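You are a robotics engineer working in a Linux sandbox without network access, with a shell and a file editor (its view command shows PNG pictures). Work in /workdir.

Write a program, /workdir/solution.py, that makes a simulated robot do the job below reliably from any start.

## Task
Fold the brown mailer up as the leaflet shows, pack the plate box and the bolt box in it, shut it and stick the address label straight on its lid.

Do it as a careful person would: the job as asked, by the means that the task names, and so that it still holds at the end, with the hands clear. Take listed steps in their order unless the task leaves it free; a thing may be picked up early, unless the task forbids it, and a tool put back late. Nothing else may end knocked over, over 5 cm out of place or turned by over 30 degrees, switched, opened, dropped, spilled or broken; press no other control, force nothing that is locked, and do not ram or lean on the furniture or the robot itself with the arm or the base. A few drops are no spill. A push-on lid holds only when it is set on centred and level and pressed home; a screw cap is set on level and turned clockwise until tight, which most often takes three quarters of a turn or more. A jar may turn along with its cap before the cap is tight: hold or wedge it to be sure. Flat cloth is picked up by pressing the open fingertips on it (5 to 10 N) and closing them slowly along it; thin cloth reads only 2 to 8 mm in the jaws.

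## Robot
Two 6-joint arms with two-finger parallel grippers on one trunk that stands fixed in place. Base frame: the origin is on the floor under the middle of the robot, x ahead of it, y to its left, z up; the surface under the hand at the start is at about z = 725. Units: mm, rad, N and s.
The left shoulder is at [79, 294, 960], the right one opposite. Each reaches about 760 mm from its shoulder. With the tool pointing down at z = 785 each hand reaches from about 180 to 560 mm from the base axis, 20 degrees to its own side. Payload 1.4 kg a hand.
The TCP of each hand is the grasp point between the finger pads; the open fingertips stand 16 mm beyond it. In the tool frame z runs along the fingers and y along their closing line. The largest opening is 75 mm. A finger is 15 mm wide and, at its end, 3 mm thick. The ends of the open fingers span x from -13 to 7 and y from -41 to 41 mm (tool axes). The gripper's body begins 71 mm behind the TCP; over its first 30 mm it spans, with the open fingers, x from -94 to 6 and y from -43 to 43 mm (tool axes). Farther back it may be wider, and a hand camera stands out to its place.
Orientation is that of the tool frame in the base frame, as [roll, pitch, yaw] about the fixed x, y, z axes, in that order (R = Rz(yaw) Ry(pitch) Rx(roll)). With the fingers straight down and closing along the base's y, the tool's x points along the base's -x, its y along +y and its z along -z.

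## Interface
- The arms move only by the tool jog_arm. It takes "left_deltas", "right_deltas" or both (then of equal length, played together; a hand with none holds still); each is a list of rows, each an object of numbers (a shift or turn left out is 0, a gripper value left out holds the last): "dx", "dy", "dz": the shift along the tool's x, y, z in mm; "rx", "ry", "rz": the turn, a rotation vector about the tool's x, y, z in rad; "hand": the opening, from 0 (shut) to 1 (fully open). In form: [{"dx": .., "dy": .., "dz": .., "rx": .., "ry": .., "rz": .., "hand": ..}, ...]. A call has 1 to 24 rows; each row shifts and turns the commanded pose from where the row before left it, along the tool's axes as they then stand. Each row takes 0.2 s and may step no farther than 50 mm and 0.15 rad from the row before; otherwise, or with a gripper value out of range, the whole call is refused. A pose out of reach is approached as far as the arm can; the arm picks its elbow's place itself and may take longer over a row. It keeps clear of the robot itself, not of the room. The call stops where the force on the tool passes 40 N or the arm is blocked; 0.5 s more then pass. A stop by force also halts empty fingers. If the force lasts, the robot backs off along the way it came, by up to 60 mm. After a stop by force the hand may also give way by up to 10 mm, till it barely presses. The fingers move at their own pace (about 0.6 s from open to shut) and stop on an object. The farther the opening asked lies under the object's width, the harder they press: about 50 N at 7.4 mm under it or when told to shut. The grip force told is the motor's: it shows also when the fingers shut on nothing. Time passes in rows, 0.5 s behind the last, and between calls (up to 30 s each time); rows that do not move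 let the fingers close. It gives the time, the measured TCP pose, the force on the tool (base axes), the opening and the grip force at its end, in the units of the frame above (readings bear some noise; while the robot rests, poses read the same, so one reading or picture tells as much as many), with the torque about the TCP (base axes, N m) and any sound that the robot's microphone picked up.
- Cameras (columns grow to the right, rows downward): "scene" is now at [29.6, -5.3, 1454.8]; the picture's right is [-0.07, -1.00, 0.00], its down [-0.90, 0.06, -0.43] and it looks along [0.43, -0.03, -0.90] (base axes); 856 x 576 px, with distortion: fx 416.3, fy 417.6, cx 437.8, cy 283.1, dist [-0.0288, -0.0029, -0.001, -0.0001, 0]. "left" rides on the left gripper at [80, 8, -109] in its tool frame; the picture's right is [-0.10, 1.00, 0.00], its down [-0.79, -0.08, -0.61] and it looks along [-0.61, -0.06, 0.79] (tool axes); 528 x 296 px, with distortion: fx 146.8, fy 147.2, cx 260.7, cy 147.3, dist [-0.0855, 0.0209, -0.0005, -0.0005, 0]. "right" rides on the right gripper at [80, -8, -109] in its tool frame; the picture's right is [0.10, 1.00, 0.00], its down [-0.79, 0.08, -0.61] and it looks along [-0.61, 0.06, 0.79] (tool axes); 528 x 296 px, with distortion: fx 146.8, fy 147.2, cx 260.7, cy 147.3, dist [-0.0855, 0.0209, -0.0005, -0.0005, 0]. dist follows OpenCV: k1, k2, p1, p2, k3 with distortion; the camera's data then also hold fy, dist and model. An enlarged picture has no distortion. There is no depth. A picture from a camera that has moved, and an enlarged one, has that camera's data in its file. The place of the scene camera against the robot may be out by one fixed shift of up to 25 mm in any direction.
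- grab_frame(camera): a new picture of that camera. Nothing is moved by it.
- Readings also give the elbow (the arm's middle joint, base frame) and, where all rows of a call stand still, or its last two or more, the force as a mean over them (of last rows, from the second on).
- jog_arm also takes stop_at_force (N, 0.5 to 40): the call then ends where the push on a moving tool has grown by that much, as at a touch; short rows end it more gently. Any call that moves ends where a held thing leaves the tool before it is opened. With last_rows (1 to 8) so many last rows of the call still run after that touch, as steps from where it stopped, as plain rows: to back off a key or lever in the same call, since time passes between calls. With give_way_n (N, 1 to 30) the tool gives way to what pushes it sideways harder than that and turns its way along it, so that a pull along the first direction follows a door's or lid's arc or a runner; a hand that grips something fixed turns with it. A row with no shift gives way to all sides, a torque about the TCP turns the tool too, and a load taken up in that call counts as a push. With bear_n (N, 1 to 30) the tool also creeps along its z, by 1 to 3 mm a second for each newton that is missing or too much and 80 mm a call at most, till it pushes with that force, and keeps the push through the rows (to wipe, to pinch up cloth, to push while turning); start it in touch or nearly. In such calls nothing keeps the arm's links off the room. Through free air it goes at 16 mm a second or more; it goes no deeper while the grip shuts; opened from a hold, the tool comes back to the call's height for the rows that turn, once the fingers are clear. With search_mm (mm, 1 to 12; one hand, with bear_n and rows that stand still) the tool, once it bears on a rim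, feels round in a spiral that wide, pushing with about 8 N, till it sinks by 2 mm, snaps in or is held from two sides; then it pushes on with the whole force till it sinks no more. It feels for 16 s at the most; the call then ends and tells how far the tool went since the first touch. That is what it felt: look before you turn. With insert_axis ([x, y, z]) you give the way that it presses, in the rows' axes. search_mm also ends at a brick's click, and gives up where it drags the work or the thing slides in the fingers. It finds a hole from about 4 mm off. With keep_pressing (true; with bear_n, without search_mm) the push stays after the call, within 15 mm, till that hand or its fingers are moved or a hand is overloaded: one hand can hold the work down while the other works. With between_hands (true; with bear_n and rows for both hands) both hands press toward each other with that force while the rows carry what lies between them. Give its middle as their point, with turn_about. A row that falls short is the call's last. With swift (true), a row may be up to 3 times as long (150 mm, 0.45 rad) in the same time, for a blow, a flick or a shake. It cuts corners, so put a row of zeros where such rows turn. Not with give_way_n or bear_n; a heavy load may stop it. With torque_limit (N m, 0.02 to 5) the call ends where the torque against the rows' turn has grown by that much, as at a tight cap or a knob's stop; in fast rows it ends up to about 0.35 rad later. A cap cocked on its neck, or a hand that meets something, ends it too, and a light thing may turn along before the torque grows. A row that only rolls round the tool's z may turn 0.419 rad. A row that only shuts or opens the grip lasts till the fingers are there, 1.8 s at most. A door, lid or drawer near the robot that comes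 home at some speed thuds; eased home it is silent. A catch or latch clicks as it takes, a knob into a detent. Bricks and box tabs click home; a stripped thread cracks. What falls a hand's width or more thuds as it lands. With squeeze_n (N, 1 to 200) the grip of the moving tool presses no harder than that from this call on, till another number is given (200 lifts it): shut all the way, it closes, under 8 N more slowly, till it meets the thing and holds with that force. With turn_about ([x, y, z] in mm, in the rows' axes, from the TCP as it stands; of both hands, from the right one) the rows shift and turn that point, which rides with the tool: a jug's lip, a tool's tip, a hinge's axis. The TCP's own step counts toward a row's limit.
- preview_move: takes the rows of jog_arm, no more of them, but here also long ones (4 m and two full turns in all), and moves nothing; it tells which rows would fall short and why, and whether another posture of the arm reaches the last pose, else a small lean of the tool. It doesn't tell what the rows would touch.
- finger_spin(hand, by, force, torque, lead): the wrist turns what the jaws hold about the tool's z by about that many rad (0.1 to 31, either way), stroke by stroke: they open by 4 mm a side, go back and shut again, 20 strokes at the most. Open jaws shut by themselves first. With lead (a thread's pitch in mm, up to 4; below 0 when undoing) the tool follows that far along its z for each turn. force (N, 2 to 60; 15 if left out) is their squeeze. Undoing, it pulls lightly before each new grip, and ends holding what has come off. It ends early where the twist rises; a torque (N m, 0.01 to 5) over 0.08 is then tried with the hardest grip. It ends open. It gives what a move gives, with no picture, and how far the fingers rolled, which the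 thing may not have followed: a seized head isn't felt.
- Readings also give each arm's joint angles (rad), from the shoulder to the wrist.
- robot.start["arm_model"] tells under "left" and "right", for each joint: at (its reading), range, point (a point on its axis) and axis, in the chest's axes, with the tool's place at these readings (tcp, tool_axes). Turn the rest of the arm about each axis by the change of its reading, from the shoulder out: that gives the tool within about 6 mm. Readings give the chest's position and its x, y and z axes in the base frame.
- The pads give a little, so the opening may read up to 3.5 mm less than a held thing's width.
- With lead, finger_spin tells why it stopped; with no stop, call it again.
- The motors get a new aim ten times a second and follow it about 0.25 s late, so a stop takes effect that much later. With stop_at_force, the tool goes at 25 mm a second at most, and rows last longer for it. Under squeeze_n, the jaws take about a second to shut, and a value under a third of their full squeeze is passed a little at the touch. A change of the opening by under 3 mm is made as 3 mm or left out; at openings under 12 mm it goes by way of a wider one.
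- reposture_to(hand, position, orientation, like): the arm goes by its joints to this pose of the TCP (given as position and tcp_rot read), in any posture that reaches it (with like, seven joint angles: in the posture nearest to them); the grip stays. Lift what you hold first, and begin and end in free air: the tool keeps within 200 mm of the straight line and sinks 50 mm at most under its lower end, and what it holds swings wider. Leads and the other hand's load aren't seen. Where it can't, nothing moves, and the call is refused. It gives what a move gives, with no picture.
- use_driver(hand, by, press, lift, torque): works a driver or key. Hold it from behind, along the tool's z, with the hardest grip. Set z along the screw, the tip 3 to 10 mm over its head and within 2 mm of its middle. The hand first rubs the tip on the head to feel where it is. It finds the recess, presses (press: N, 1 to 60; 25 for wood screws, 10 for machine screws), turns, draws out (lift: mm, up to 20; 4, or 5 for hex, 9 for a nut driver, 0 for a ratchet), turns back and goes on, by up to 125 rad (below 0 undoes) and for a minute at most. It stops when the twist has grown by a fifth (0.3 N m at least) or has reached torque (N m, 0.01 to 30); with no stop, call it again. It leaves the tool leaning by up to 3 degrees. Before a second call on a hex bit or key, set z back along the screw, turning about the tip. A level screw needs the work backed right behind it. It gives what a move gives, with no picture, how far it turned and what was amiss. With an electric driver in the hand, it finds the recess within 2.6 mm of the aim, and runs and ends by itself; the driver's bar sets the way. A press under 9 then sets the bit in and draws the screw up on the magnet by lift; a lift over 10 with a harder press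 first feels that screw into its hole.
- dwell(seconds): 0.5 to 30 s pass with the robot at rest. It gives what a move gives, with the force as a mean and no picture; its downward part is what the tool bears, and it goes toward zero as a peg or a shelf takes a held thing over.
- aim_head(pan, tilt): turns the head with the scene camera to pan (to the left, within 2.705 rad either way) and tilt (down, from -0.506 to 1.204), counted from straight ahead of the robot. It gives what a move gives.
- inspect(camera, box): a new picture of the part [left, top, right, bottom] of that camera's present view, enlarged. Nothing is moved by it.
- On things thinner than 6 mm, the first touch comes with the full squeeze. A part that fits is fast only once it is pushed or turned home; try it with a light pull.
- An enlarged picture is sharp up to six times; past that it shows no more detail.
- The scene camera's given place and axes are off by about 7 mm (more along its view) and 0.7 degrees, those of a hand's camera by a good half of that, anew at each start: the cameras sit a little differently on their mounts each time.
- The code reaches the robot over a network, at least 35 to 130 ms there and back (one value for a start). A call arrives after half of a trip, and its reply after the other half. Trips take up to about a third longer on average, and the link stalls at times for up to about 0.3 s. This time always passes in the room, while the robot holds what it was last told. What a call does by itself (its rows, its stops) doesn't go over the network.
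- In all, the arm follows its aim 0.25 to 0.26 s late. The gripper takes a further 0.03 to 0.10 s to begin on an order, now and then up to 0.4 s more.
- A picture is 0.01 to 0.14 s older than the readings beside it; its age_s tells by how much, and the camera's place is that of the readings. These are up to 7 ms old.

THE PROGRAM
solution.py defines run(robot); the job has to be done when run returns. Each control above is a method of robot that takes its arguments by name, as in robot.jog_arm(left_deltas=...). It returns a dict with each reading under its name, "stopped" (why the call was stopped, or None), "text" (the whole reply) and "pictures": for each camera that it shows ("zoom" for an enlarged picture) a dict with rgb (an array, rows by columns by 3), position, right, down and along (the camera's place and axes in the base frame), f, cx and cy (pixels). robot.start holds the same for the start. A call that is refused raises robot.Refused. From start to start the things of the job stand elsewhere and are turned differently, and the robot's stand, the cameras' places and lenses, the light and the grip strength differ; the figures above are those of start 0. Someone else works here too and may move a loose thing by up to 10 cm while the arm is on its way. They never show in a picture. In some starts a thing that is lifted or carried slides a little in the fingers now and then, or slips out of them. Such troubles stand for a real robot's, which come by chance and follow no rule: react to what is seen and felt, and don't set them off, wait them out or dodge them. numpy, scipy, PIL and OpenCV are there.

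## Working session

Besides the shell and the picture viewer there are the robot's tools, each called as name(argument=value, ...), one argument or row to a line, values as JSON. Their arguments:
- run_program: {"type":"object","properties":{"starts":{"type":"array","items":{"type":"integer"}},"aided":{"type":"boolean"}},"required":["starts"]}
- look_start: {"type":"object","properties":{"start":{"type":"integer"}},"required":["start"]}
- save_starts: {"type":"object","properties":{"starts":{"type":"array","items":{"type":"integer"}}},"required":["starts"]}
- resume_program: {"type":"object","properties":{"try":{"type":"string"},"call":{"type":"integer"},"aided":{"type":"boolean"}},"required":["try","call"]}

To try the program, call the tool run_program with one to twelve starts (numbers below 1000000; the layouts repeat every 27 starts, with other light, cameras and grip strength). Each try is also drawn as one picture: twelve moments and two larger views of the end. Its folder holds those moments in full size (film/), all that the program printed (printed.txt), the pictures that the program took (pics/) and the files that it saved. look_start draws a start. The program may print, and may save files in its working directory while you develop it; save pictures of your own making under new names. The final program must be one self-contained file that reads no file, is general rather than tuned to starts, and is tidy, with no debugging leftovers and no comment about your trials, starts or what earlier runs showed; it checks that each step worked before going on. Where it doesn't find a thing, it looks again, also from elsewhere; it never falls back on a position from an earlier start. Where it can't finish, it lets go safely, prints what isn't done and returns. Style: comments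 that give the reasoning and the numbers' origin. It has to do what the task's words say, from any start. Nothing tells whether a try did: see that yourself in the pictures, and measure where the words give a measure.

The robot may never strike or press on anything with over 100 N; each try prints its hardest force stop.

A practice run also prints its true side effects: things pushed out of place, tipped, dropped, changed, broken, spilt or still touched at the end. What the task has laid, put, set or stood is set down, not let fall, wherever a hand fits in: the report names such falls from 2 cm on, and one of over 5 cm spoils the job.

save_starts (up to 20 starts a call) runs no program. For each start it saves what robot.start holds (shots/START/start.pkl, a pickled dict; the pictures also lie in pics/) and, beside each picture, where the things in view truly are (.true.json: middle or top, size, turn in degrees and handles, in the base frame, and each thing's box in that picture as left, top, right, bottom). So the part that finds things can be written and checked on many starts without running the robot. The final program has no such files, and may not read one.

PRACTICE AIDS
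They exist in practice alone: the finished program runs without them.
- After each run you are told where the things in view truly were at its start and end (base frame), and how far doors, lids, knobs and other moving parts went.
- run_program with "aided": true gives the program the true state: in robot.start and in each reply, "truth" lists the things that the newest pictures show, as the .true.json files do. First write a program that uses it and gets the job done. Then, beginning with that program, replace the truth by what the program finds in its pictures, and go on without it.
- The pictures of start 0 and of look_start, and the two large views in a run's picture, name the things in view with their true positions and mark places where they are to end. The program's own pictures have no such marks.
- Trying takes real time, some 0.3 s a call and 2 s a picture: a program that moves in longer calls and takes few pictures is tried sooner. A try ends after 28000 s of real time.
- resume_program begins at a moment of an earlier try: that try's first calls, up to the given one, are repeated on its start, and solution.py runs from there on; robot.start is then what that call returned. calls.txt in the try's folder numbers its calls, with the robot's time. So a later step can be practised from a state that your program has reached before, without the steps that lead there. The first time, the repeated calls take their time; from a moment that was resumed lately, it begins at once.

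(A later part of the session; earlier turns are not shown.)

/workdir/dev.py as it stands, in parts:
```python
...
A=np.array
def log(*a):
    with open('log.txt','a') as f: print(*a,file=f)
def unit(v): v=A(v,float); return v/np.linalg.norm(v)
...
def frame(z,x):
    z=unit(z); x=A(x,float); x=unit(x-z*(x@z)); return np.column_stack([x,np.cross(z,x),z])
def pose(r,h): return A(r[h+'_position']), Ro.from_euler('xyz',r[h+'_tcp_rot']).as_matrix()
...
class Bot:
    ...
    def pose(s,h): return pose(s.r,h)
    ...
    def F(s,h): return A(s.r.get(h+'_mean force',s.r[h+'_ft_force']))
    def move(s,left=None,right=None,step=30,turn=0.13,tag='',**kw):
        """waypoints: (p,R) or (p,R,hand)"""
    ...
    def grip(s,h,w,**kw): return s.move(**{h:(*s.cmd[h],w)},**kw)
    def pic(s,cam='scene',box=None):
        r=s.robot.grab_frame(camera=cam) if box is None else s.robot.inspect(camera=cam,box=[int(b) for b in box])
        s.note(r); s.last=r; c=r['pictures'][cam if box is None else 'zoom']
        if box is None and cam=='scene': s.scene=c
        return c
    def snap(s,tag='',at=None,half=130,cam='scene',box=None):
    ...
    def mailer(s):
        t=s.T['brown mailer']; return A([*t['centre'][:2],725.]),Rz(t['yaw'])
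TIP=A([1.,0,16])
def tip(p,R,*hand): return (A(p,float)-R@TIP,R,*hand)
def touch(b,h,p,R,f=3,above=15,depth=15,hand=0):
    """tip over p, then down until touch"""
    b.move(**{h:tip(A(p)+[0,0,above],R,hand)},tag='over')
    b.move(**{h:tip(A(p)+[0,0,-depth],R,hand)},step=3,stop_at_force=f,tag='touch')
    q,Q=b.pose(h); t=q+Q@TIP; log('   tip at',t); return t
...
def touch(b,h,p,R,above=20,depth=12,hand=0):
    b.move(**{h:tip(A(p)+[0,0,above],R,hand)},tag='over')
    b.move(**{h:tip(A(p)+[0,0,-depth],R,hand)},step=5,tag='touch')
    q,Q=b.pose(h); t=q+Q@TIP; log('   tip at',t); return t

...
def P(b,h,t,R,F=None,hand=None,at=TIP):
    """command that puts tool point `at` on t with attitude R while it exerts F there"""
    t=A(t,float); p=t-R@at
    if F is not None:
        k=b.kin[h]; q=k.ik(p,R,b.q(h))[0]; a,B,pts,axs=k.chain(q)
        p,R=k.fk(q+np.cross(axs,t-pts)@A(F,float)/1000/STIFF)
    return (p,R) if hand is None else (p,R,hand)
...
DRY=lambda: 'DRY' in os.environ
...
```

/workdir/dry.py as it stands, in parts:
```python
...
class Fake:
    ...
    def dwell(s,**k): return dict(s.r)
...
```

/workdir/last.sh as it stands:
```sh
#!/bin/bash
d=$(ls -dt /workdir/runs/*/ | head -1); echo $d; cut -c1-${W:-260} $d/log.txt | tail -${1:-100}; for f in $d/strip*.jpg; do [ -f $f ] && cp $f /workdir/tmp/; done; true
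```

View /workdir/tmp/maps.jpg

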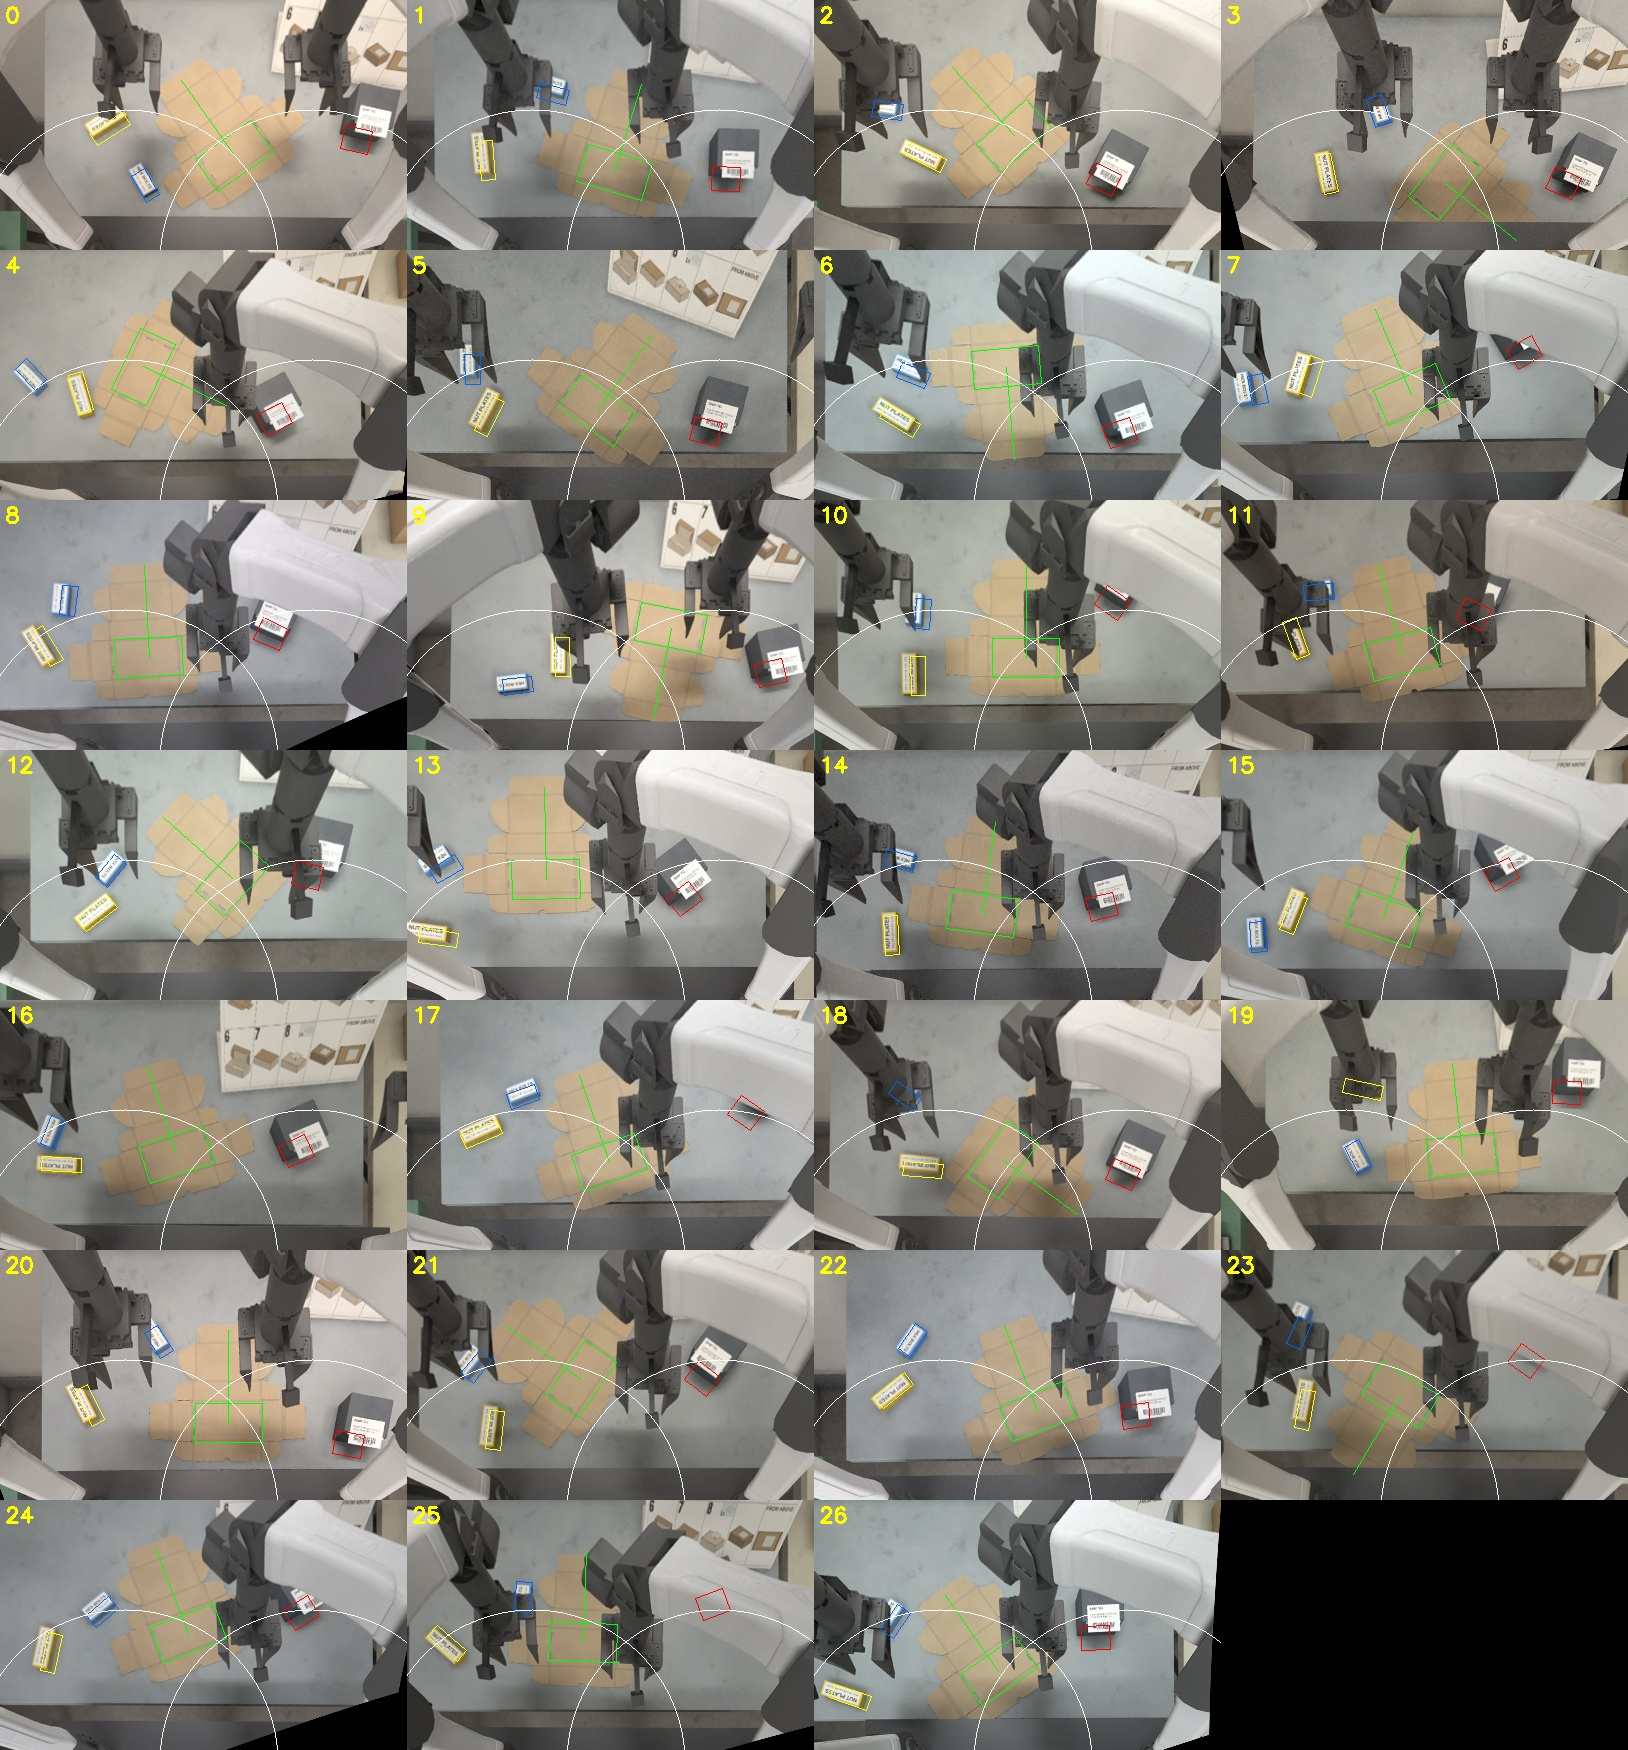

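```bash
cd /workdir; cat >> dev.py <<'E'
Z3=A([0,0,1.])
class Hinge:
    """c: point on crease, d: direction of the flap at angle 0, n: direction at 90"""
    def __init__(s,c,d,n=Z3): s.c,s.d,s.n0=A(c,float),unit(d),unit(n); s.u=np.cross(s.d,s.n0)
    def e(s,a): a=np.radians(a); return s.d*np.cos(a)+s.n0*np.sin(a)
    def n(s,a): return s.e(a+90)
    def at(s,a,r,off=0): return s.c+r*s.e(a)+off*s.n(a)
    def R(s,a,x): return frame(-s.e(a),x)
def finger(R,toward,w=75):
    """tool point at the tip of the finger lying toward that direction"""
    return A([1,np.sign(R[:,1]@toward)*(w/2+1),16.])
def now(b,name):
    return b.T['brown mailer '+name]['now']
E
cat > solution.py <<'E'
import sys; sys.path.insert(0,'/workdir')
from dev import *
def run(robot):
    b=Bot(robot); o,M=b.mailer(); W=lambda x,y,z=0:o+M@A([x,y,z],float)
    S=lambda n:b.snap(n,at=W(-100,-70,20),half=80)
    Z=lambda n:b.snap(n,cam='left',box=[160,70,370,210])
    RR=frame([0,0,-1],M@[0,-1,0]); Y=-92
    h=Hinge(W(-105,Y,1.5),-M[:,0]); X=-M[:,1]
    RL=h.R(50,X); lo=finger(RL,-Z3)
    b.move(right=tip(W(70,Y,40),RR,0),left=b.P('left',W(-172,Y,40),RL,None,1,lo))
    th=touch(b,'right',W(70,Y,3),RR,depth=2,f=1)
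    H=lambda f=0: b.P('right',th,RR,M@[-f,0,-20])
    b.move(right=H(),step=10)
    t=touch(b,'left',W(-172,Y,0),RL,hand=1,at=lo,depth=2,f=1); z0=t[2]-725; Z('touch')
    L=lambda x,z,f=0,fz=0: b.P('left',W(x,Y,z0+z),RL,M@[f,0,fz],at=lo)
    b.move(left=[L(-172,0,0,-1),L(-161,0,3,-1),L(-161,0,8,-1)],right=[H(),H(),H(5)],step=4); Z('push')
    b.move(left=[L(-161,4,8),L(-158,8,6),L(-145,10,2)],step=2); Z('lift')
    b.move(left=[L(-130,8),b.P('left',h.at(50,22,-30)+[0,0,0],RL,at=lo) if 0 else L(-118,8)],right=H(),step=6); Z('under'); S('')
    if now(b,'left front ear')<10 and not DRY(): return
    G=lambda a,w,r=25: tip(h.at(a,r)+[0,0,z0*0],h.R(a,X),w)
    b.move(left=G(50,0),step=10); b.grip('left',0); S('pinch')
    b.move(right=[b.P('right',th,RR),b.P('right',th+[0,-100,100],RR)]); b.verbose=False
    a0=50
    for a,wait in ((50,0),(70,0),(90,0),(90,30),(110,0),(130,0),(150,0),(150,30)):
        b.move(left=[G(k,0) for k in np.linspace(a0,a,8)],step=12); S(f'{a}')
        if wait: robot.dwell(seconds=wait)
        a0=max(50,a-50)
        b.move(left=[G(k,0) for k in np.linspace(a,a/2+45 if a>90 else a,4)]+[G(min(a,90),1,35)]*3,step=12); S(f'rel {a} {wait}')
        o,M=b.mailer(); h=Hinge(W(-105,Y,1.5),-M[:,0]); X=-M[:,1]
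        a0=max(50,now(b,'left front ear')); b.move(left=G(a0,1)); b.grip('left',0)
E
python3 dry.py 10
```

```text
LIMIT call 37 line [25] left (np.float64(-0.31), 4, 14, array([303. ,  90.5, 747. ]))
LIMIT call 38 line [28] left (np.float64(-0.31), 4, 0, array([303. ,  90.5, 747. ]))
LIMIT call 41 line [25] left (np.float64(-0.31), 4, 14, array([303. ,  90.5, 747. ]))
LIMIT call 42 line [28] left (np.float64(-0.31), 4, 0, array([303. ,  90.5, 747. ]))
dry ok 44
```

```bash
cd /workdir; sed -i 's/(150,0),(150,30)/(130,30),(130,0)/' solution.py; python3 dry.py 10
```

```text
dry ok 44
```

run_program(
  starts=[10],
  aided=true,
)

```text
start 10: the program ran to its end; ended at 18 s after 15 calls; force stops 0; side effects: kit box front is still touched; picture: runs/023_start10/film.png
truly, at the start (base frame, mm): brown mailer middle [394.0, 21.0, 726.0], turned -90.0 degrees; plate box middle [336.0, 366.0, 735.0], turned -179.0 degrees; brown mailer inside top [398.0, 21.0, 728.0], turned -90.0 degrees; bolt box middle [536.0, 351.0, 734.0], turned 176.0 degrees; address label middle [570.0, -256.0, 800.0], turned -124.0 degrees; brown mailer left inner wall middle [394.0, 230.0, 726.0], turned to 0.0 degrees (shut 90.0, open 0.0); brown mailer left wall top middle [394.0, 196.0, 726.0], turned to 0.0 degrees (shut 90.0, open 0.0); brown mailer left outer wall middle [394.0, 161.0, 726.0], turned to 0.0 degrees (shut 90.0, open 0.0); brown mailer right front ear middle [302.0, -111.0, 726.0], turned to -0.0 degrees (shut 90.0, open 0.0); brown mailer front wall middle [301.0, 21.0, 726.0], turned to 0.0 degrees (shut 90.0, open 0.0); brown mailer left front ear middle [302.0, 153.0, 726.0], turned to -0.0 degrees (shut 90.0, open 0.0); brown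 mailer left back ear middle [486.0, 153.0, 726.0], turned to 0.0 degrees (shut 90.0, open 0.0); brown mailer right outer wall middle [394.0, -119.0, 726.0], turned to 0.0 degrees (shut 90.0, open 0.0); brown mailer right wall top middle [393.0, -154.0, 726.0], turned to 0.0 degrees (shut 90.0, open 0.0); brown mailer right inner wall middle [393.0, -188.0, 726.0], turned to 0.0 degrees (shut 90.0, open 0.0); brown mailer right back ear middle [485.0, -112.0, 726.0], turned to 0.0 degrees (shut 90.0, open 0.0)
truly, at the end (base frame, mm): brown mailer middle [394.0, 21.0, 727.0], turned -90.0 degrees; plate box middle [336.0, 366.0, 735.0], turned -179.0 degrees; brown mailer inside top [398.0, 21.0, 728.0], turned -90.0 degrees; bolt box middle [536.0, 351.0, 734.0], turned 176.0 degrees; address label middle [570.0, -256.0, 800.0], turned -124.0 degrees; brown mailer left front ear middle [302.0, 153.0, 727.0], turned to -0.0 degrees (shut 90.0, open 0.0); brown mailer right front ear middle [302.0, -111.0, 727.0], turned to 0.0 degrees (shut 90.0, open 0.0); brown mailer front wall middle [301.0, 21.0, 726.0], turned to -0.0 degrees (shut 90.0, open 0.0); brown mailer left outer wall middle [394.0, 161.0, 727.0], turned to -0.0 degrees (shut 90.0, open 0.0); brown mailer right outer wall middle [394.0, -119.0, 727.0], turned to 0.0 degrees (shut 90.0, open 0.0); brown mailer left wall top middle [394.0, 196.0, 727.0], turned to -0.0 degrees (shut 90.0, open 0.0); brown mailer right wall top middle [393.0, -154.0, 727.0], turned to -0.0 degrees (shut 90.0, open 0.0); brown mailer left inner wall middle [394.0, 230.0, 727.0], turned to -0.0 degrees (shut 90.0, open 0.0); brown mailer right inner wall middle [393.0, -188.0, 727.0], turned to -0.0 degrees (shut 90.0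, open 0.0); brown mailer left back ear middle [486.0, 153.0, 727.0], turned to -0.0 degrees (shut 90.0, open 0.0); brown mailer right back ear middle [485.0, -112.0, 727.0], turned to -0.0 degrees (shut 90.0, open 0.0)
truly, parts that move: brown mailer left inner wall turns from 90 (shut) to 0 (open) degrees: 0 at the start, 0 to 0 on the way, -0 at the end; brown mailer left wall top turns from 90 (shut) to 0 (open) degrees: 0 at the start, 0 to 0 on the way, -0 at the end; brown mailer left outer wall turns from 90 (shut) to 0 (open) degrees: 0 at the start, 0 to 0 on the way, -0 at the end; brown mailer right front ear turns from 90 (shut) to 0 (open) degrees: -0 at the start, -0 to -0 on the way, 0 at the end; brown mailer front wall turns from 90 (shut) to 0 (open) degrees: 0 at the start, 0 to 0 on the way, -0 at the end; brown mailer left front ear turns from 90 (shut) to 0 (open) degrees: -0 at the start, -0 to -0 on the way, -0 at the end; brown mailer left back ear turns from 90 (shut) to 0 (open) degrees: 0 at the start, 0 to 0 on the way, -0 at the end; brown mailer right outer wall turns from 90 (shut) to 0 (open) degrees: 0 at the start, 0 to 0 on the way, 0 at the end
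```

```bash
cd /workdir; ./last.sh
```

```text
/workdir/runs/023_start10/
2s  l [305.6 175.2 804.2] e[2.6 1.4 2.2] F[0.6 0.2 0.7] w75 r [304.2 -48.1 785. ] e[1.2 0.9 4. ] F[0.1 0.3 1.3] w0
3s over r [303.9 -48.7 767.2] e[0.9 0.3 3.2] F[-0.9 -0.7  0.2] w0
4s touch r [303.5 -48.2 744.3] e[0.8 1.7 4.1] F[ 0.1 -0.3  2.4] w0
   tip at [302.6 -48.1 728.3] want [302. -49. 728.]
6s  r [303.7 -49.3 743. ] e[ 7.9 18.8 34.2] F[-0.8 -0.1 18.3] w0
7s over l [305.5 173.7 784. ] e[ 2.5 -0.1  2. ] F[-1.2  0.8  2. ] w75
8s touch l [305.4 174.  766.4] e[ 2.6 -1.   8.3] F[-0.3  1.9  6. ] w75
   tip at [304.4 193.3 729.4] want [302. 193. 725.]
  SNAP 0 touch | [394.0, 21.0, 727.0] yaw -90.0 tilt 0
13s  l [303.1 157.7 771.3] e[ 0.9 15.8 -9.5] F[0.  5.4 1.1] w75 r [302.3 -46.1 743.3] e[ -4.8 -11.4  30. ] F[-0.5 -5.6 19.6] w0
  SNAP 1 push | [394.0, 21.0, 727.0] yaw -90.0 tilt 0
15s  l [302.9 141.6 779.8] e[-0.4  0.5 -0.6] F[ 1.6  0.8 -0.1] w75
  SNAP 2 lift | [394.0, 21.0, 727.0] yaw -90.0 tilt 0
18s  l [302.5 118.8 776.1] e[-0.5 -1.   1.7] F[ 2.   0.5 -0.2] w75 r [303.1 -48.6 743. ] e[ 7.3 19.5 34.2] F[ 0.1  0.5 19.9] w0
  SNAP 3 under | [394.0, 21.0, 727.0] yaw -90.0 tilt 0
  SNAP 4  | [394.0, 21.0, 727.0] yaw -90.0 tilt 0
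```

```bash
cd /workdir; python3 -c "
import cv2; im=cv2.imread('tmp/strip0.jpg'); cv2.imwrite('tmp/s.jpg',im[:360])"
```

```text
(no output)
```

View /workdir/tmp/s.jpg

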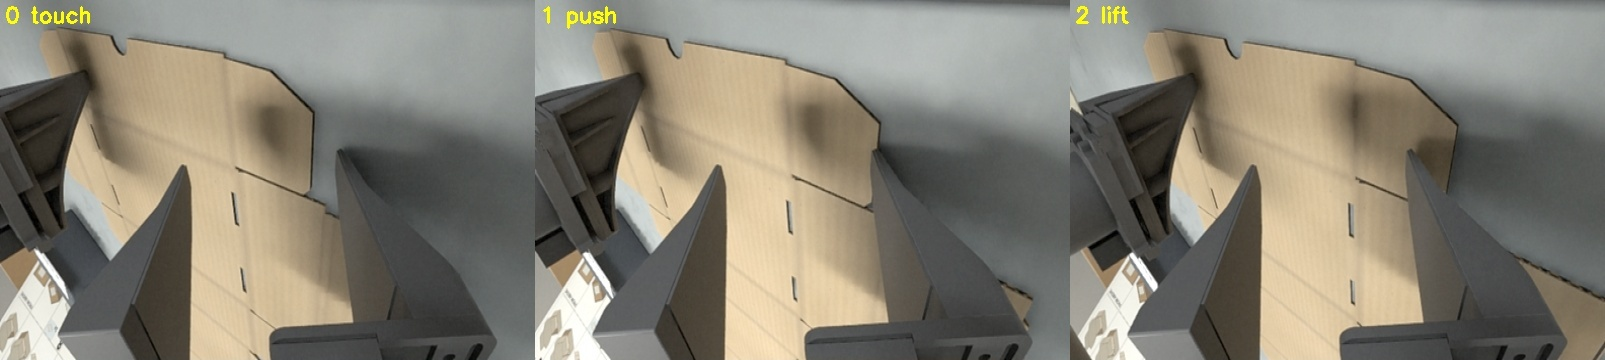

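```bash
cd /workdir; python3 - <<'E'
s=open('solution.py').read()
a=s.index("    b.move(left=[L(-172,0,0,-1)"); e=s.index("    if now(b,'left front ear')<10")
s=s[:a]+"""    b.move(left=[L(-172,-4),L(-131,-4)],right=[H(),H(5)],step=5); Z('push')
    for z in (2,6,10,14,20):
        b.move(left=L(-131,z),step=1); Z(f'lift{z}')
        if now(b,'left front ear')>10: break
    b.move(left=[L(-130,8),L(-118,8)],right=H(),step=6); Z('under'); S('')
"""+s[e:]
open('solution.py','w').write(s)
E
python3 dry.py 10
```

```text
dry ok 48
```

run_program(
  starts=[10],
  aided=true,
)

```text
start 10: the program ran to its end; ended at 23 s after 23 calls; force stops 0; side effects: kit box front is still touched; picture: runs/024_start10/film.png
truly, at the start (base frame, mm): brown mailer middle [394.0, 21.0, 726.0], turned -90.0 degrees; plate box middle [336.0, 366.0, 735.0], turned -179.0 degrees; brown mailer inside top [398.0, 21.0, 728.0], turned -90.0 degrees; bolt box middle [536.0, 351.0, 734.0], turned 176.0 degrees; address label middle [570.0, -256.0, 800.0], turned -124.0 degrees; brown mailer left inner wall middle [394.0, 230.0, 726.0], turned to 0.0 degrees (shut 90.0, open 0.0); brown mailer left wall top middle [394.0, 196.0, 726.0], turned to 0.0 degrees (shut 90.0, open 0.0); brown mailer left outer wall middle [394.0, 161.0, 726.0], turned to 0.0 degrees (shut 90.0, open 0.0); brown mailer right front ear middle [302.0, -111.0, 726.0], turned to -0.0 degrees (shut 90.0, open 0.0); brown mailer front wall middle [301.0, 21.0, 726.0], turned to 0.0 degrees (shut 90.0, open 0.0); brown mailer left front ear middle [302.0, 153.0, 726.0], turned to -0.0 degrees (shut 90.0, open 0.0); brown mailer left back ear middle [486.0, 153.0, 726.0], turned to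 0.0 degrees (shut 90.0, open 0.0); brown mailer right outer wall middle [394.0, -119.0, 726.0], turned to 0.0 degrees (shut 90.0, open 0.0); brown mailer right wall top middle [393.0, -154.0, 726.0], turned to 0.0 degrees (shut 90.0, open 0.0); brown mailer right inner wall middle [393.0, -188.0, 726.0], turned to 0.0 degrees (shut 90.0, open 0.0); brown mailer right back ear middle [485.0, -112.0, 726.0], turned to 0.0 degrees (shut 90.0, open 0.0)
truly, at the end (base frame, mm): brown mailer middle [394.0, 21.0, 727.0], turned -90.0 degrees; plate box middle [336.0, 366.0, 735.0], turned -179.0 degrees; brown mailer inside top [398.0, 21.0, 728.0], turned -90.0 degrees; bolt box middle [536.0, 351.0, 734.0], turned 176.0 degrees; address label middle [570.0, -256.0, 800.0], turned -124.0 degrees; brown mailer left front ear middle [302.0, 153.0, 727.0], turned to -0.0 degrees (shut 90.0, open 0.0); brown mailer right front ear middle [302.0, -112.0, 727.0], turned to 0.0 degrees (shut 90.0, open 0.0); brown mailer front wall middle [301.0, 21.0, 726.0], turned to -0.0 degrees (shut 90.0, open 0.0); brown mailer left outer wall middle [394.0, 161.0, 727.0], turned to -0.0 degrees (shut 90.0, open 0.0); brown mailer right outer wall middle [394.0, -119.0, 727.0], turned to 0.0 degrees (shut 90.0, open 0.0); brown mailer left wall top middle [394.0, 195.0, 727.0], turned to -0.0 degrees (shut 90.0, open 0.0); brown mailer right wall top middle [393.0, -154.0, 727.0], turned to -0.0 degrees (shut 90.0, open 0.0); brown mailer left inner wall middle [394.0, 230.0, 727.0], turned to -0.0 degrees (shut 90.0, open 0.0); brown mailer right inner wall middle [393.0, -189.0, 727.0], turned to -0.0 degrees (shut 90.0, open 0.0); brown mailer left back ear middle [486.0, 153.0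, 727.0], turned to -0.0 degrees (shut 90.0, open 0.0); brown mailer right back ear middle [485.0, -112.0, 727.0], turned to 0.0 degrees (shut 90.0, open 0.0)
truly, parts that move: brown mailer left inner wall turns from 90 (shut) to 0 (open) degrees: 0 at the start, 0 to 0 on the way, -0 at the end; brown mailer left wall top turns from 90 (shut) to 0 (open) degrees: 0 at the start, 0 to 0 on the way, -0 at the end; brown mailer left outer wall turns from 90 (shut) to 0 (open) degrees: 0 at the start, 0 to 0 on the way, -0 at the end; brown mailer right front ear turns from 90 (shut) to 0 (open) degrees: -0 at the start, -0 to -0 on the way, 0 at the end; brown mailer front wall turns from 90 (shut) to 0 (open) degrees: 0 at the start, 0 to 0 on the way, -0 at the end; brown mailer left front ear turns from 90 (shut) to 0 (open) degrees: -0 at the start, -0 to -0 on the way, -0 at the end; brown mailer left back ear turns from 90 (shut) to 0 (open) degrees: 0 at the start, 0 to 0 on the way, -0 at the end; brown mailer right outer wall turns from 90 (shut) to 0 (open) degrees: 0 at the start, 0 to 0 on the way, 0 at the end
```

```bash
cd /workdir; ./last.sh
```

```text
/workdir/runs/024_start10/
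2s  l [306.5 175.8 804.1] e[3.5 2.  2.1] F[ 0.4 -0.4  0.8] w75 r [304. -48. 785.] e[1. 1. 4.] F[ 0.  -0.1  1.1] w0
3s over r [303.2 -47.9 767.2] e[0.2 1.1 3.2] F[-0.5 -0.7  0.3] w0
4s touch r [303.4 -48.  744.3] e[0.7 1.9 4.1] F[0.5 0.6 1.1] w0
   tip at [302.4 -47.9 728.3] want [302. -49. 728.]
6s  r [303.3 -49.  742.8] e[ 7.6 18.9 34. ] F[-1.1 -0.8 19.1] w0
7s over l [305.5 174.1 784.3] e[2.5 0.3 2.3] F[ 0.4  1.1 -0.2] w75
8s touch l [305.  173.6 766.8] e[ 2.2 -1.4  8.7] F[0.6 1.4 6.1] w75
   tip at [304.  192.7 729.8] want [302. 193. 725.]
  SNAP 0 touch | [394.0, 21.0, 727.0] yaw -90.0 tilt 0
11s  l [306.6 162.6 763.1] e[ 3.6 29.8  0.3] F[ 0.7 15.9 17.4] w75 r [302.3 -45.9 743.1] e[ -4.7 -11.4  29.8] F[-1.7 -4.3 19.1] w0
  SNAP 1 push | [394.0, 21.0, 727.0] yaw -90.0 tilt 0
13s  l [306.1 151.6 766.2] e[ 3.1 18.8 -2.6] F[0.8 9.1 8.5] w75
  SNAP 2 lift2 | [394.0, 21.0, 727.0] yaw -90.0 tilt 0
15s  l [306.2 151.7 766.6] e[ 3.2 18.9 -6.2] F[2.4 7.1 6. ] w75
  SNAP 3 lift6 | [394.0, 21.0, 727.0] yaw -90.0 tilt 0
16s  l [306.1 151.8 767.2] e[ 3.1 19.  -9.6] F[1.4 6.9 3. ] w75
  SNAP 4 lift10 | [394.0, 21.0, 727.0] yaw -90.0 tilt 0
18s  l [301.3 136.5 778.9] e[-1.7  3.7 -1.9] F[ 0.8 -0.4 -0.2] w75
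  SNAP 5 lift14 | [394.0, 21.0, 727.0] yaw -90.0 tilt 0
20s  l [303.7 136.4 785. ] e[ 0.7  3.6 -1.8] F[-0.9  0.  -1.1] w75
  SNAP 6 lift20 | [394.0, 21.0, 727.0] yaw -90.0 tilt 0
23s  l [302.9 121.2 776.2] e[-0.1  1.4  1.4] F[ 0.1  0.2 -0.3] w75 r [303.3 -48.7 742.7] e[ 7.6 19.2 33.9] F[-0.3 -0.1 20. ] w0
  SNAP 7 under | [394.0, 21.0, 727.0] yaw -90.0 tilt 0
  SNAP 8  | [394.0, 21.0, 727.0] yaw -90.0 tilt 0
```

```bash
cd /workdir; cat > solution.py <<'E'
import sys; sys.path.insert(0,'/workdir')
from dev import *
def run(robot):
    b=Bot(robot); o,M=b.mailer(); W=lambda x,y,z=0:o+M@A([x,y,z],float)
    RR=frame([0,0,-1],M@[0,-1,0]); Y=-92; b.verbose=False
    h=Hinge(W(-105,Y,1.5),-M[:,0]); X=-M[:,1]
    b.move(right=tip(W(70,Y,40),RR,0),left=tip(W(-140,Y,90),h.R(90,X),1))
    th=touch(b,'right',W(70,Y,3),RR,depth=2,f=1)
    H=lambda f=0: b.P('right',th,RR,M@[-f,0,-28])
    b.move(right=H(),step=10)
    for tilt,push in ((5,30),(15,30),(25,30),(35,30),(5,20),(15,20),(25,45),(40,50),(0,30)):
        b.pic('left'); o,M=b.mailer()
        RL=h.R(90-tilt,X); lo=finger(RL,-M[:,0])
        t=touch(b,'left',W(-169,Y,0),RL,hand=1,at=lo,depth=2,f=1); z0=t[2]-725
        L=lambda x,z,f=0,fz=0: b.P('left',W(x,Y,z0+z),RL,M@[f,0,fz],at=lo)
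        b.move(left=[L(-169,-3),L(-161+push,-3)],right=[H(),H(5)],step=6)
        out=[]
        for z in range(0,30,3):
            b.move(left=L(-161+push,z),step=1); b.pic('left'); a=now(b,'left front ear'); p=M.T@(b.tip('left',lo)-o); F=M.T@b.F('left')
            out.append(f"{z}:x{p[0]:.0f} z{p[2]-z0:.1f} F{-F[0]:.0f},{F[2]:.0f} a={a:.1f}")
            if a>3 or p[0]>-150: break
        log('TILT',tilt,push,' | '.join(out[-6:]))
        p=b.tip('left',lo)
        b.move(left=[b.P('left',p-M[:,0]*15,RL,at=lo),L(-185,30)],right=H(),step=10)
E
python3 dry.py 10
```

```text
dry ok 49
```

run_program(
  starts=[10],
  aided=true,
)

```text
start 10: the program ran to its end; ended at 130 s after 123 calls; force stops 0; side effects: kit box front is still touched; picture: runs/025_start10/film.png
truly, at the start (base frame, mm): brown mailer middle [394.0, 21.0, 726.0], turned -90.0 degrees; plate box middle [336.0, 366.0, 735.0], turned -179.0 degrees; brown mailer inside top [398.0, 21.0, 728.0], turned -90.0 degrees; bolt box middle [536.0, 351.0, 734.0], turned 176.0 degrees; address label middle [570.0, -256.0, 800.0], turned -124.0 degrees; brown mailer left inner wall middle [394.0, 230.0, 726.0], turned to 0.0 degrees (shut 90.0, open 0.0); brown mailer left wall top middle [394.0, 196.0, 726.0], turned to 0.0 degrees (shut 90.0, open 0.0); brown mailer left outer wall middle [394.0, 161.0, 726.0], turned to 0.0 degrees (shut 90.0, open 0.0); brown mailer right front ear middle [302.0, -111.0, 726.0], turned to -0.0 degrees (shut 90.0, open 0.0); brown mailer front wall middle [301.0, 21.0, 726.0], turned to 0.0 degrees (shut 90.0, open 0.0); brown mailer left front ear middle [302.0, 153.0, 726.0], turned to -0.0 degrees (shut 90.0, open 0.0); brown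 mailer left back ear middle [486.0, 153.0, 726.0], turned to 0.0 degrees (shut 90.0, open 0.0); brown mailer right outer wall middle [394.0, -119.0, 726.0], turned to 0.0 degrees (shut 90.0, open 0.0); brown mailer right wall top middle [393.0, -154.0, 726.0], turned to 0.0 degrees (shut 90.0, open 0.0); brown mailer right inner wall middle [393.0, -188.0, 726.0], turned to 0.0 degrees (shut 90.0, open 0.0); brown mailer right back ear middle [485.0, -112.0, 726.0], turned to 0.0 degrees (shut 90.0, open 0.0)
truly, at the end (base frame, mm): brown mailer middle [394.0, 21.0, 727.0], turned -90.0 degrees; plate box middle [336.0, 366.0, 735.0], turned -179.0 degrees; brown mailer inside top [398.0, 21.0, 728.0], turned -90.0 degrees; bolt box middle [536.0, 351.0, 734.0], turned 176.0 degrees; address label middle [570.0, -256.0, 800.0], turned -124.0 degrees; brown mailer left front ear middle [303.0, 153.0, 727.0], turned to 0.4 degrees (shut 90.0, open 0.0); brown mailer right front ear middle [302.0, -112.0, 727.0], turned to 0.0 degrees (shut 90.0, open 0.0); brown mailer front wall middle [301.0, 21.0, 726.0], turned to -0.0 degrees (shut 90.0, open 0.0); brown mailer left outer wall middle [394.0, 161.0, 727.0], turned to -0.0 degrees (shut 90.0, open 0.0); brown mailer left wall top middle [394.0, 196.0, 727.0], turned to -0.0 degrees (shut 90.0, open 0.0); brown mailer left inner wall middle [394.0, 230.0, 727.0], turned to -0.0 degrees (shut 90.0, open 0.0); brown mailer right outer wall middle [394.0, -119.0, 727.0], turned to 0.0 degrees (shut 90.0, open 0.0); brown mailer right wall top middle [393.0, -154.0, 727.0], turned to -0.0 degrees (shut 90.0, open 0.0); brown mailer right inner wall middle [393.0, -189.0, 727.0], turned to -0.0 degrees (shut 90.0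, open 0.0); brown mailer left back ear middle [486.0, 153.0, 727.0], turned to -0.0 degrees (shut 90.0, open 0.0); brown mailer right back ear middle [485.0, -112.0, 727.0], turned to 0.0 degrees (shut 90.0, open 0.0)
truly, parts that move: brown mailer left inner wall turns from 90 (shut) to 0 (open) degrees: 0 at the start, 0 to 0 on the way, -0 at the end; brown mailer left wall top turns from 90 (shut) to 0 (open) degrees: 0 at the start, 0 to 0 on the way, -0 at the end; brown mailer left outer wall turns from 90 (shut) to 0 (open) degrees: 0 at the start, 0 to 0 on the way, -0 at the end; brown mailer right front ear turns from 90 (shut) to 0 (open) degrees: -0 at the start, -0 to -0 on the way, 0 at the end; brown mailer front wall turns from 90 (shut) to 0 (open) degrees: 0 at the start, 0 to 0 on the way, -0 at the end; brown mailer left front ear turns from 90 (shut) to 0 (open) degrees: -0 at the start, -0 to 5.4 on the way, 0.4 at the end; brown mailer left back ear turns from 90 (shut) to 0 (open) degrees: 0 at the start, 0 to 0 on the way, -0 at the end; brown mailer right outer wall turns from 90 (shut) to 0 (open) degrees: 0 at the start, 0 to 0 on the way, 0 at the end
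```

```bash
cd /workdir; ./last.sh
```

```text
/workdir/runs/025_start10/
   tip at [301.9 -47.6 728.4] want [302. -49. 728.]
   tip at [303.1 188.3 725.8] want [302. 190. 725.]
TILT 5 30 0:x-140 z2.6 F2,3 a=0.0
   tip at [302.1 188.5 726. ] want [302. 190. 725.]
TILT 15 30 0:x-154 z-0.5 F4,3 a=-0.0 | 3:x-151 z0.2 F3,0 a=0.0 | 6:x-151 z1.1 F3,-1 a=0.8 | 9:x-151 z3.7 F4,-2 a=3.3
   tip at [303.3 189.1 728. ] want [302. 190. 725.]
TILT 25 30 0:x-152 z-0.1 F5,3 a=0.6 | 3:x-152 z-0.0 F5,2 a=0.7 | 6:x-152 z0.4 F5,-1 a=0.7 | 9:x-152 z2.4 F4,-0 a=2.4 | 12:x-152 z5.3 F4,-0 a=5.4
   tip at [302.7 188.9 729.3] want [302. 190. 725.]
TILT 35 30 0:x-163 z-0.6 F10,11 a=0.6 | 3:x-153 z0.5 F7,6 a=-0.0 | 6:x-153 z0.8 F5,3 a=0.0 | 9:x-154 z1.0 F5,1 a=0.0 | 12:x-153 z2.9 F4,-1 a=1.6 | 15:x-153 z5.0 F6,0 a=4.0
   tip at [302.9 188.7 724.7] want [302. 190. 725.]
TILT 5 20 0:x-144 z3.7 F1,1 a=0.8
   tip at [302.8 190.3 726. ] want [302. 190. 725.]
TILT 15 20 0:x-152 z-0.0 F3,2 a=-0.0 | 3:x-152 z0.2 F1,-0 a=0.0 | 6:x-152 z2.4 F2,-1 a=1.6 | 9:x-152 z4.6 F2,-0 a=4.0
   tip at [302.6 189.1 727.6] want [302. 190. 725.]
TILT 25 45 0:x-162 z-1.4 F10,10 a=1.1 | 3:x-150 z-0.6 F8,5 a=1.0 | 6:x-150 z-0.2 F9,3 a=1.0 | 9:x-150 z0.4 F8,0 a=1.0 | 12:x-150 z1.5 F8,-0 a=2.1 | 15:x-150 z4.2 F7,-0 a=4.8
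   tip at [302.8 190.  729.4] want [302. 190. 725.]
TILT 40 50 9:x-152 z1.0 F12,8 a=1.0 | 12:x-152 z1.3 F13,7 a=1.0 | 15:x-152 z1.5 F11,3 a=1.0 | 18:x-152 z1.5 F10,-0 a=0.9 | 21:x-152 z3.6 F8,0 a=2.8 | 24:x-152 z6.1 F10,-1 a=5.2
   tip at [301.8 191.3 730.5] want [302. 190. 725.]
TILT 0 30 0:x-137 z3.0 F-0,2 a=0.4
```

```bash
cd /workdir
cat >> dev.py <<'E'
def strut(b,h,H,L,x,top=50,tilt=20,f=6,hold=None,gap=10):
    """carry the free edge of a flat flap up by friction; returns the reading offset"""
    R=H.R(90-tilt,x); lo=finger(R,H.d); e=H.c+H.d*L; e[2]=725
    t=touch(b,h,e+H.d*gap,R,hand=1,at=lo,depth=2,f=1); e[2]=t[2]
    Q=lambda d,z:b.P(h,e+H.d*d+[0,0,z],R,at=lo)
    b.move(**{h:[Q(gap,-3),Q(-34,-3)]},step=6,tag='push'); b.move(**{h:Q(-34,4)},step=2,tag='ease')
    p=b.tip(h,lo)
    if DRY(): p=e
    c=p-H.d*L; log('   edge off',(p-e)@H.d,'z',t[2]-725)
    b.move(**{h:[b.P(h,c+L*H.e(a),R,-f*H.e(a)+H.n(a)*1,at=lo) for a in range(0,top+1,5)]},step=3,tag='strut')
    return c-H.c
def back(b,h,d,at=TIP):
    p,R=b.pose(h); b.move(**{h:[(p+A(d,float),R)]},step=10,tag='back')
E
cat > solution.py <<'E'
import sys; sys.path.insert(0,'/workdir')
from dev import *
def run(robot):
    b=Bot(robot); o,M=b.mailer(); W=lambda x,y,z=0:o+M@A([x,y,z],float)
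    S=lambda n:b.snap(n,at=W(-100,-70,20),half=80)
    Z=lambda n:b.snap(n,cam='left',box=[160,70,370,210])
    RR=frame([0,0,-1],M@[0,-1,0]); Y=-92
    h=Hinge(W(-105,Y,1.5),-M[:,0]); X=-M[:,1]
    b.move(right=tip(W(70,Y,40),RR,0),left=tip(W(-140,Y,90),h.R(90,X),1))
    th=touch(b,'right',W(70,Y,3),RR,depth=2,f=1)
    H=lambda f=0: b.P('right',th,RR,M@[-f,0,-25])
    b.move(right=H(),step=10)
    off=strut(b,'left',h,54,X); Z('strut')
    back(b,'left',h.d*35); Z('rel')
    if now(b,'left front ear')<10 and not DRY(): return
    RL=h.R(45,X); lo=finger(RL,h.d)
    b.move(left=[b.P('left',h.at(0,70,12),RL,at=lo),b.P('left',h.at(0,25,10),RL,at=lo)],step=10); Z('under')
    G=lambda a,w,r=25: tip(h.at(a,r),h.R(a,X),w)
    b.move(left=G(50,0),step=10); b.grip('left',0); S('pinch')
    b.move(right=[b.P('right',th,RR),b.P('right',th+[0,-100,100],RR)]); b.verbose=False
    a0=50
    for a,wait in ((50,0),(70,0),(90,0),(90,30),(110,0),(130,0),(130,30),(130,0)):
        b.move(left=[G(k,0) for k in np.linspace(a0,a,8)],step=12); S(f'{a}')
        if wait: robot.dwell(seconds=wait)
        b.move(left=[G(k,0) for k in np.linspace(a,a/2+45 if a>90 else a,4)]+[G(min(a,90),1,35)]*3,step=12); S(f'rel {a} {wait}')
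        o,M=b.mailer(); h=Hinge(W(-105,Y,1.5),-M[:,0]); X=-M[:,1]
        a0=max(50,now(b,'left front ear')); b.move(left=G(a0,1)); b.grip('left',0)
E
python3 dry.py 10
```

```text
dry ok 46
```

run_program(
  starts=[10],
  aided=true,
)

```text
start 10: the program ran to its end; ended at 153 s after 69 calls; force stops 0; side effects: kit box left front ear is still touched; picture: runs/026_start10/film.png
truly, at the start (base frame, mm): brown mailer middle [394.0, 21.0, 726.0], turned -90.0 degrees; plate box middle [336.0, 366.0, 735.0], turned -179.0 degrees; brown mailer inside top [398.0, 21.0, 728.0], turned -90.0 degrees; bolt box middle [536.0, 351.0, 734.0], turned 176.0 degrees; address label middle [570.0, -256.0, 800.0], turned -124.0 degrees; brown mailer left inner wall middle [394.0, 230.0, 726.0], turned to 0.0 degrees (shut 90.0, open 0.0); brown mailer left wall top middle [394.0, 196.0, 726.0], turned to 0.0 degrees (shut 90.0, open 0.0); brown mailer left outer wall middle [394.0, 161.0, 726.0], turned to 0.0 degrees (shut 90.0, open 0.0); brown mailer right front ear middle [302.0, -111.0, 726.0], turned to -0.0 degrees (shut 90.0, open 0.0); brown mailer front wall middle [301.0, 21.0, 726.0], turned to 0.0 degrees (shut 90.0, open 0.0); brown mailer left front ear middle [302.0, 153.0, 726.0], turned to -0.0 degrees (shut 90.0, open 0.0); brown mailer left back ear middle [486.0, 153.0, 726.0], turned to 0.0 degrees (shut 90.0, open 0.0); brown mailer right outer wall middle [394.0, -119.0, 726.0], turned to 0.0 degrees (shut 90.0, open 0.0); brown mailer right wall top middle [393.0, -154.0, 726.0], turned to 0.0 degrees (shut 90.0, open 0.0); brown mailer right inner wall middle [393.0, -188.0, 726.0], turned to 0.0 degrees (shut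 90.0, open 0.0); brown mailer right back ear middle [485.0, -112.0, 726.0], turned to 0.0 degrees (shut 90.0, open 0.0)
truly, at the end (base frame, mm): brown mailer middle [412.0, 35.0, 727.0], turned -90.0 degrees; plate box middle [336.0, 366.0, 735.0], turned -179.0 degrees; brown mailer inside top [416.0, 35.0, 728.0], turned -90.0 degrees; bolt box middle [536.0, 351.0, 734.0], turned 176.0 degrees; address label middle [570.0, -256.0, 800.0], turned -124.0 degrees; brown mailer left front ear middle [321.0, 145.0, 754.0], turned to 81.2 degrees (shut 90.0, open 0.0); brown mailer left outer wall middle [413.0, 175.0, 727.0], turned to 0.0 degrees (shut 90.0, open 0.0); brown mailer left wall top middle [413.0, 210.0, 727.0], turned to 0.1 degrees (shut 90.0, open 0.0); brown mailer front wall middle [319.0, 36.0, 727.0], turned to 0.0 degrees (shut 90.0, open 0.0); brown mailer right front ear middle [319.0, -97.0, 727.0], turned to 1.3 degrees (shut 90.0, open 0.0); brown mailer left inner wall middle [413.0, 244.0, 727.0], turned to 0.2 degrees (shut 90.0, open 0.0); brown mailer right wall top middle [411.0, -140.0, 727.0], turned to 0.3 degrees (shut 90.0, open 0.0); brown mailer right inner wall middle [411.0, -174.0, 728.0], turned to 0.2 degrees (shut 90.0, open 0.0); brown mailer right outer wall middle [411.0, -105.0, 727.0], turned to 0.4 degrees (shut 90.0, open 0.0); brown mailer left back ear middle [504.0, 167.0, 727.0], turned to 0.0 degrees (shut 90.0, open 0.0); brown mailer back wall middle [505.0, 35.0, 727.0], turned to -0.0 degrees (shut 90.0, open 0.0)
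truly, parts that move: brown mailer left inner wall turns from 90 (shut) to 0 (open) degrees: 0 at the start, 0 to 0.2 on the way, 0.2 at the end; brown mailer left wall top turns from 90 (shut) to 0 (open) degrees: 0 at the start, 0 to 0.1 on the way, 0.1 at the end; brown mailer left outer wall turns from 90 (shut) to 0 (open) degrees: 0 at the start, -0.1 to 0.1 on the way, 0 at the end; brown mailer right front ear turns from 90 (shut) to 0 (open) degrees: -0 at the start, -0 to 1.4 on the way, 1.3 at the end; brown mailer front wall turns from 90 (shut) to 0 (open) degrees: 0 at the start, -2.2 to 0.8 on the way, 0 at the end; brown mailer left front ear turns from 90 (shut) to 0 (open) degrees: -0 at the start, -0 to 130.9 on the way, 81.2 at the end; brown mailer left back ear turns from 90 (shut) to 0 (open) degrees: 0 at the start, 0 to 0 on the way, 0 at the end; brown mailer right outer wall turns from 90 (shut) to 0 (open) degrees: 0 at the start, 0 to 1.4 on the way, 0.4 at the end
```

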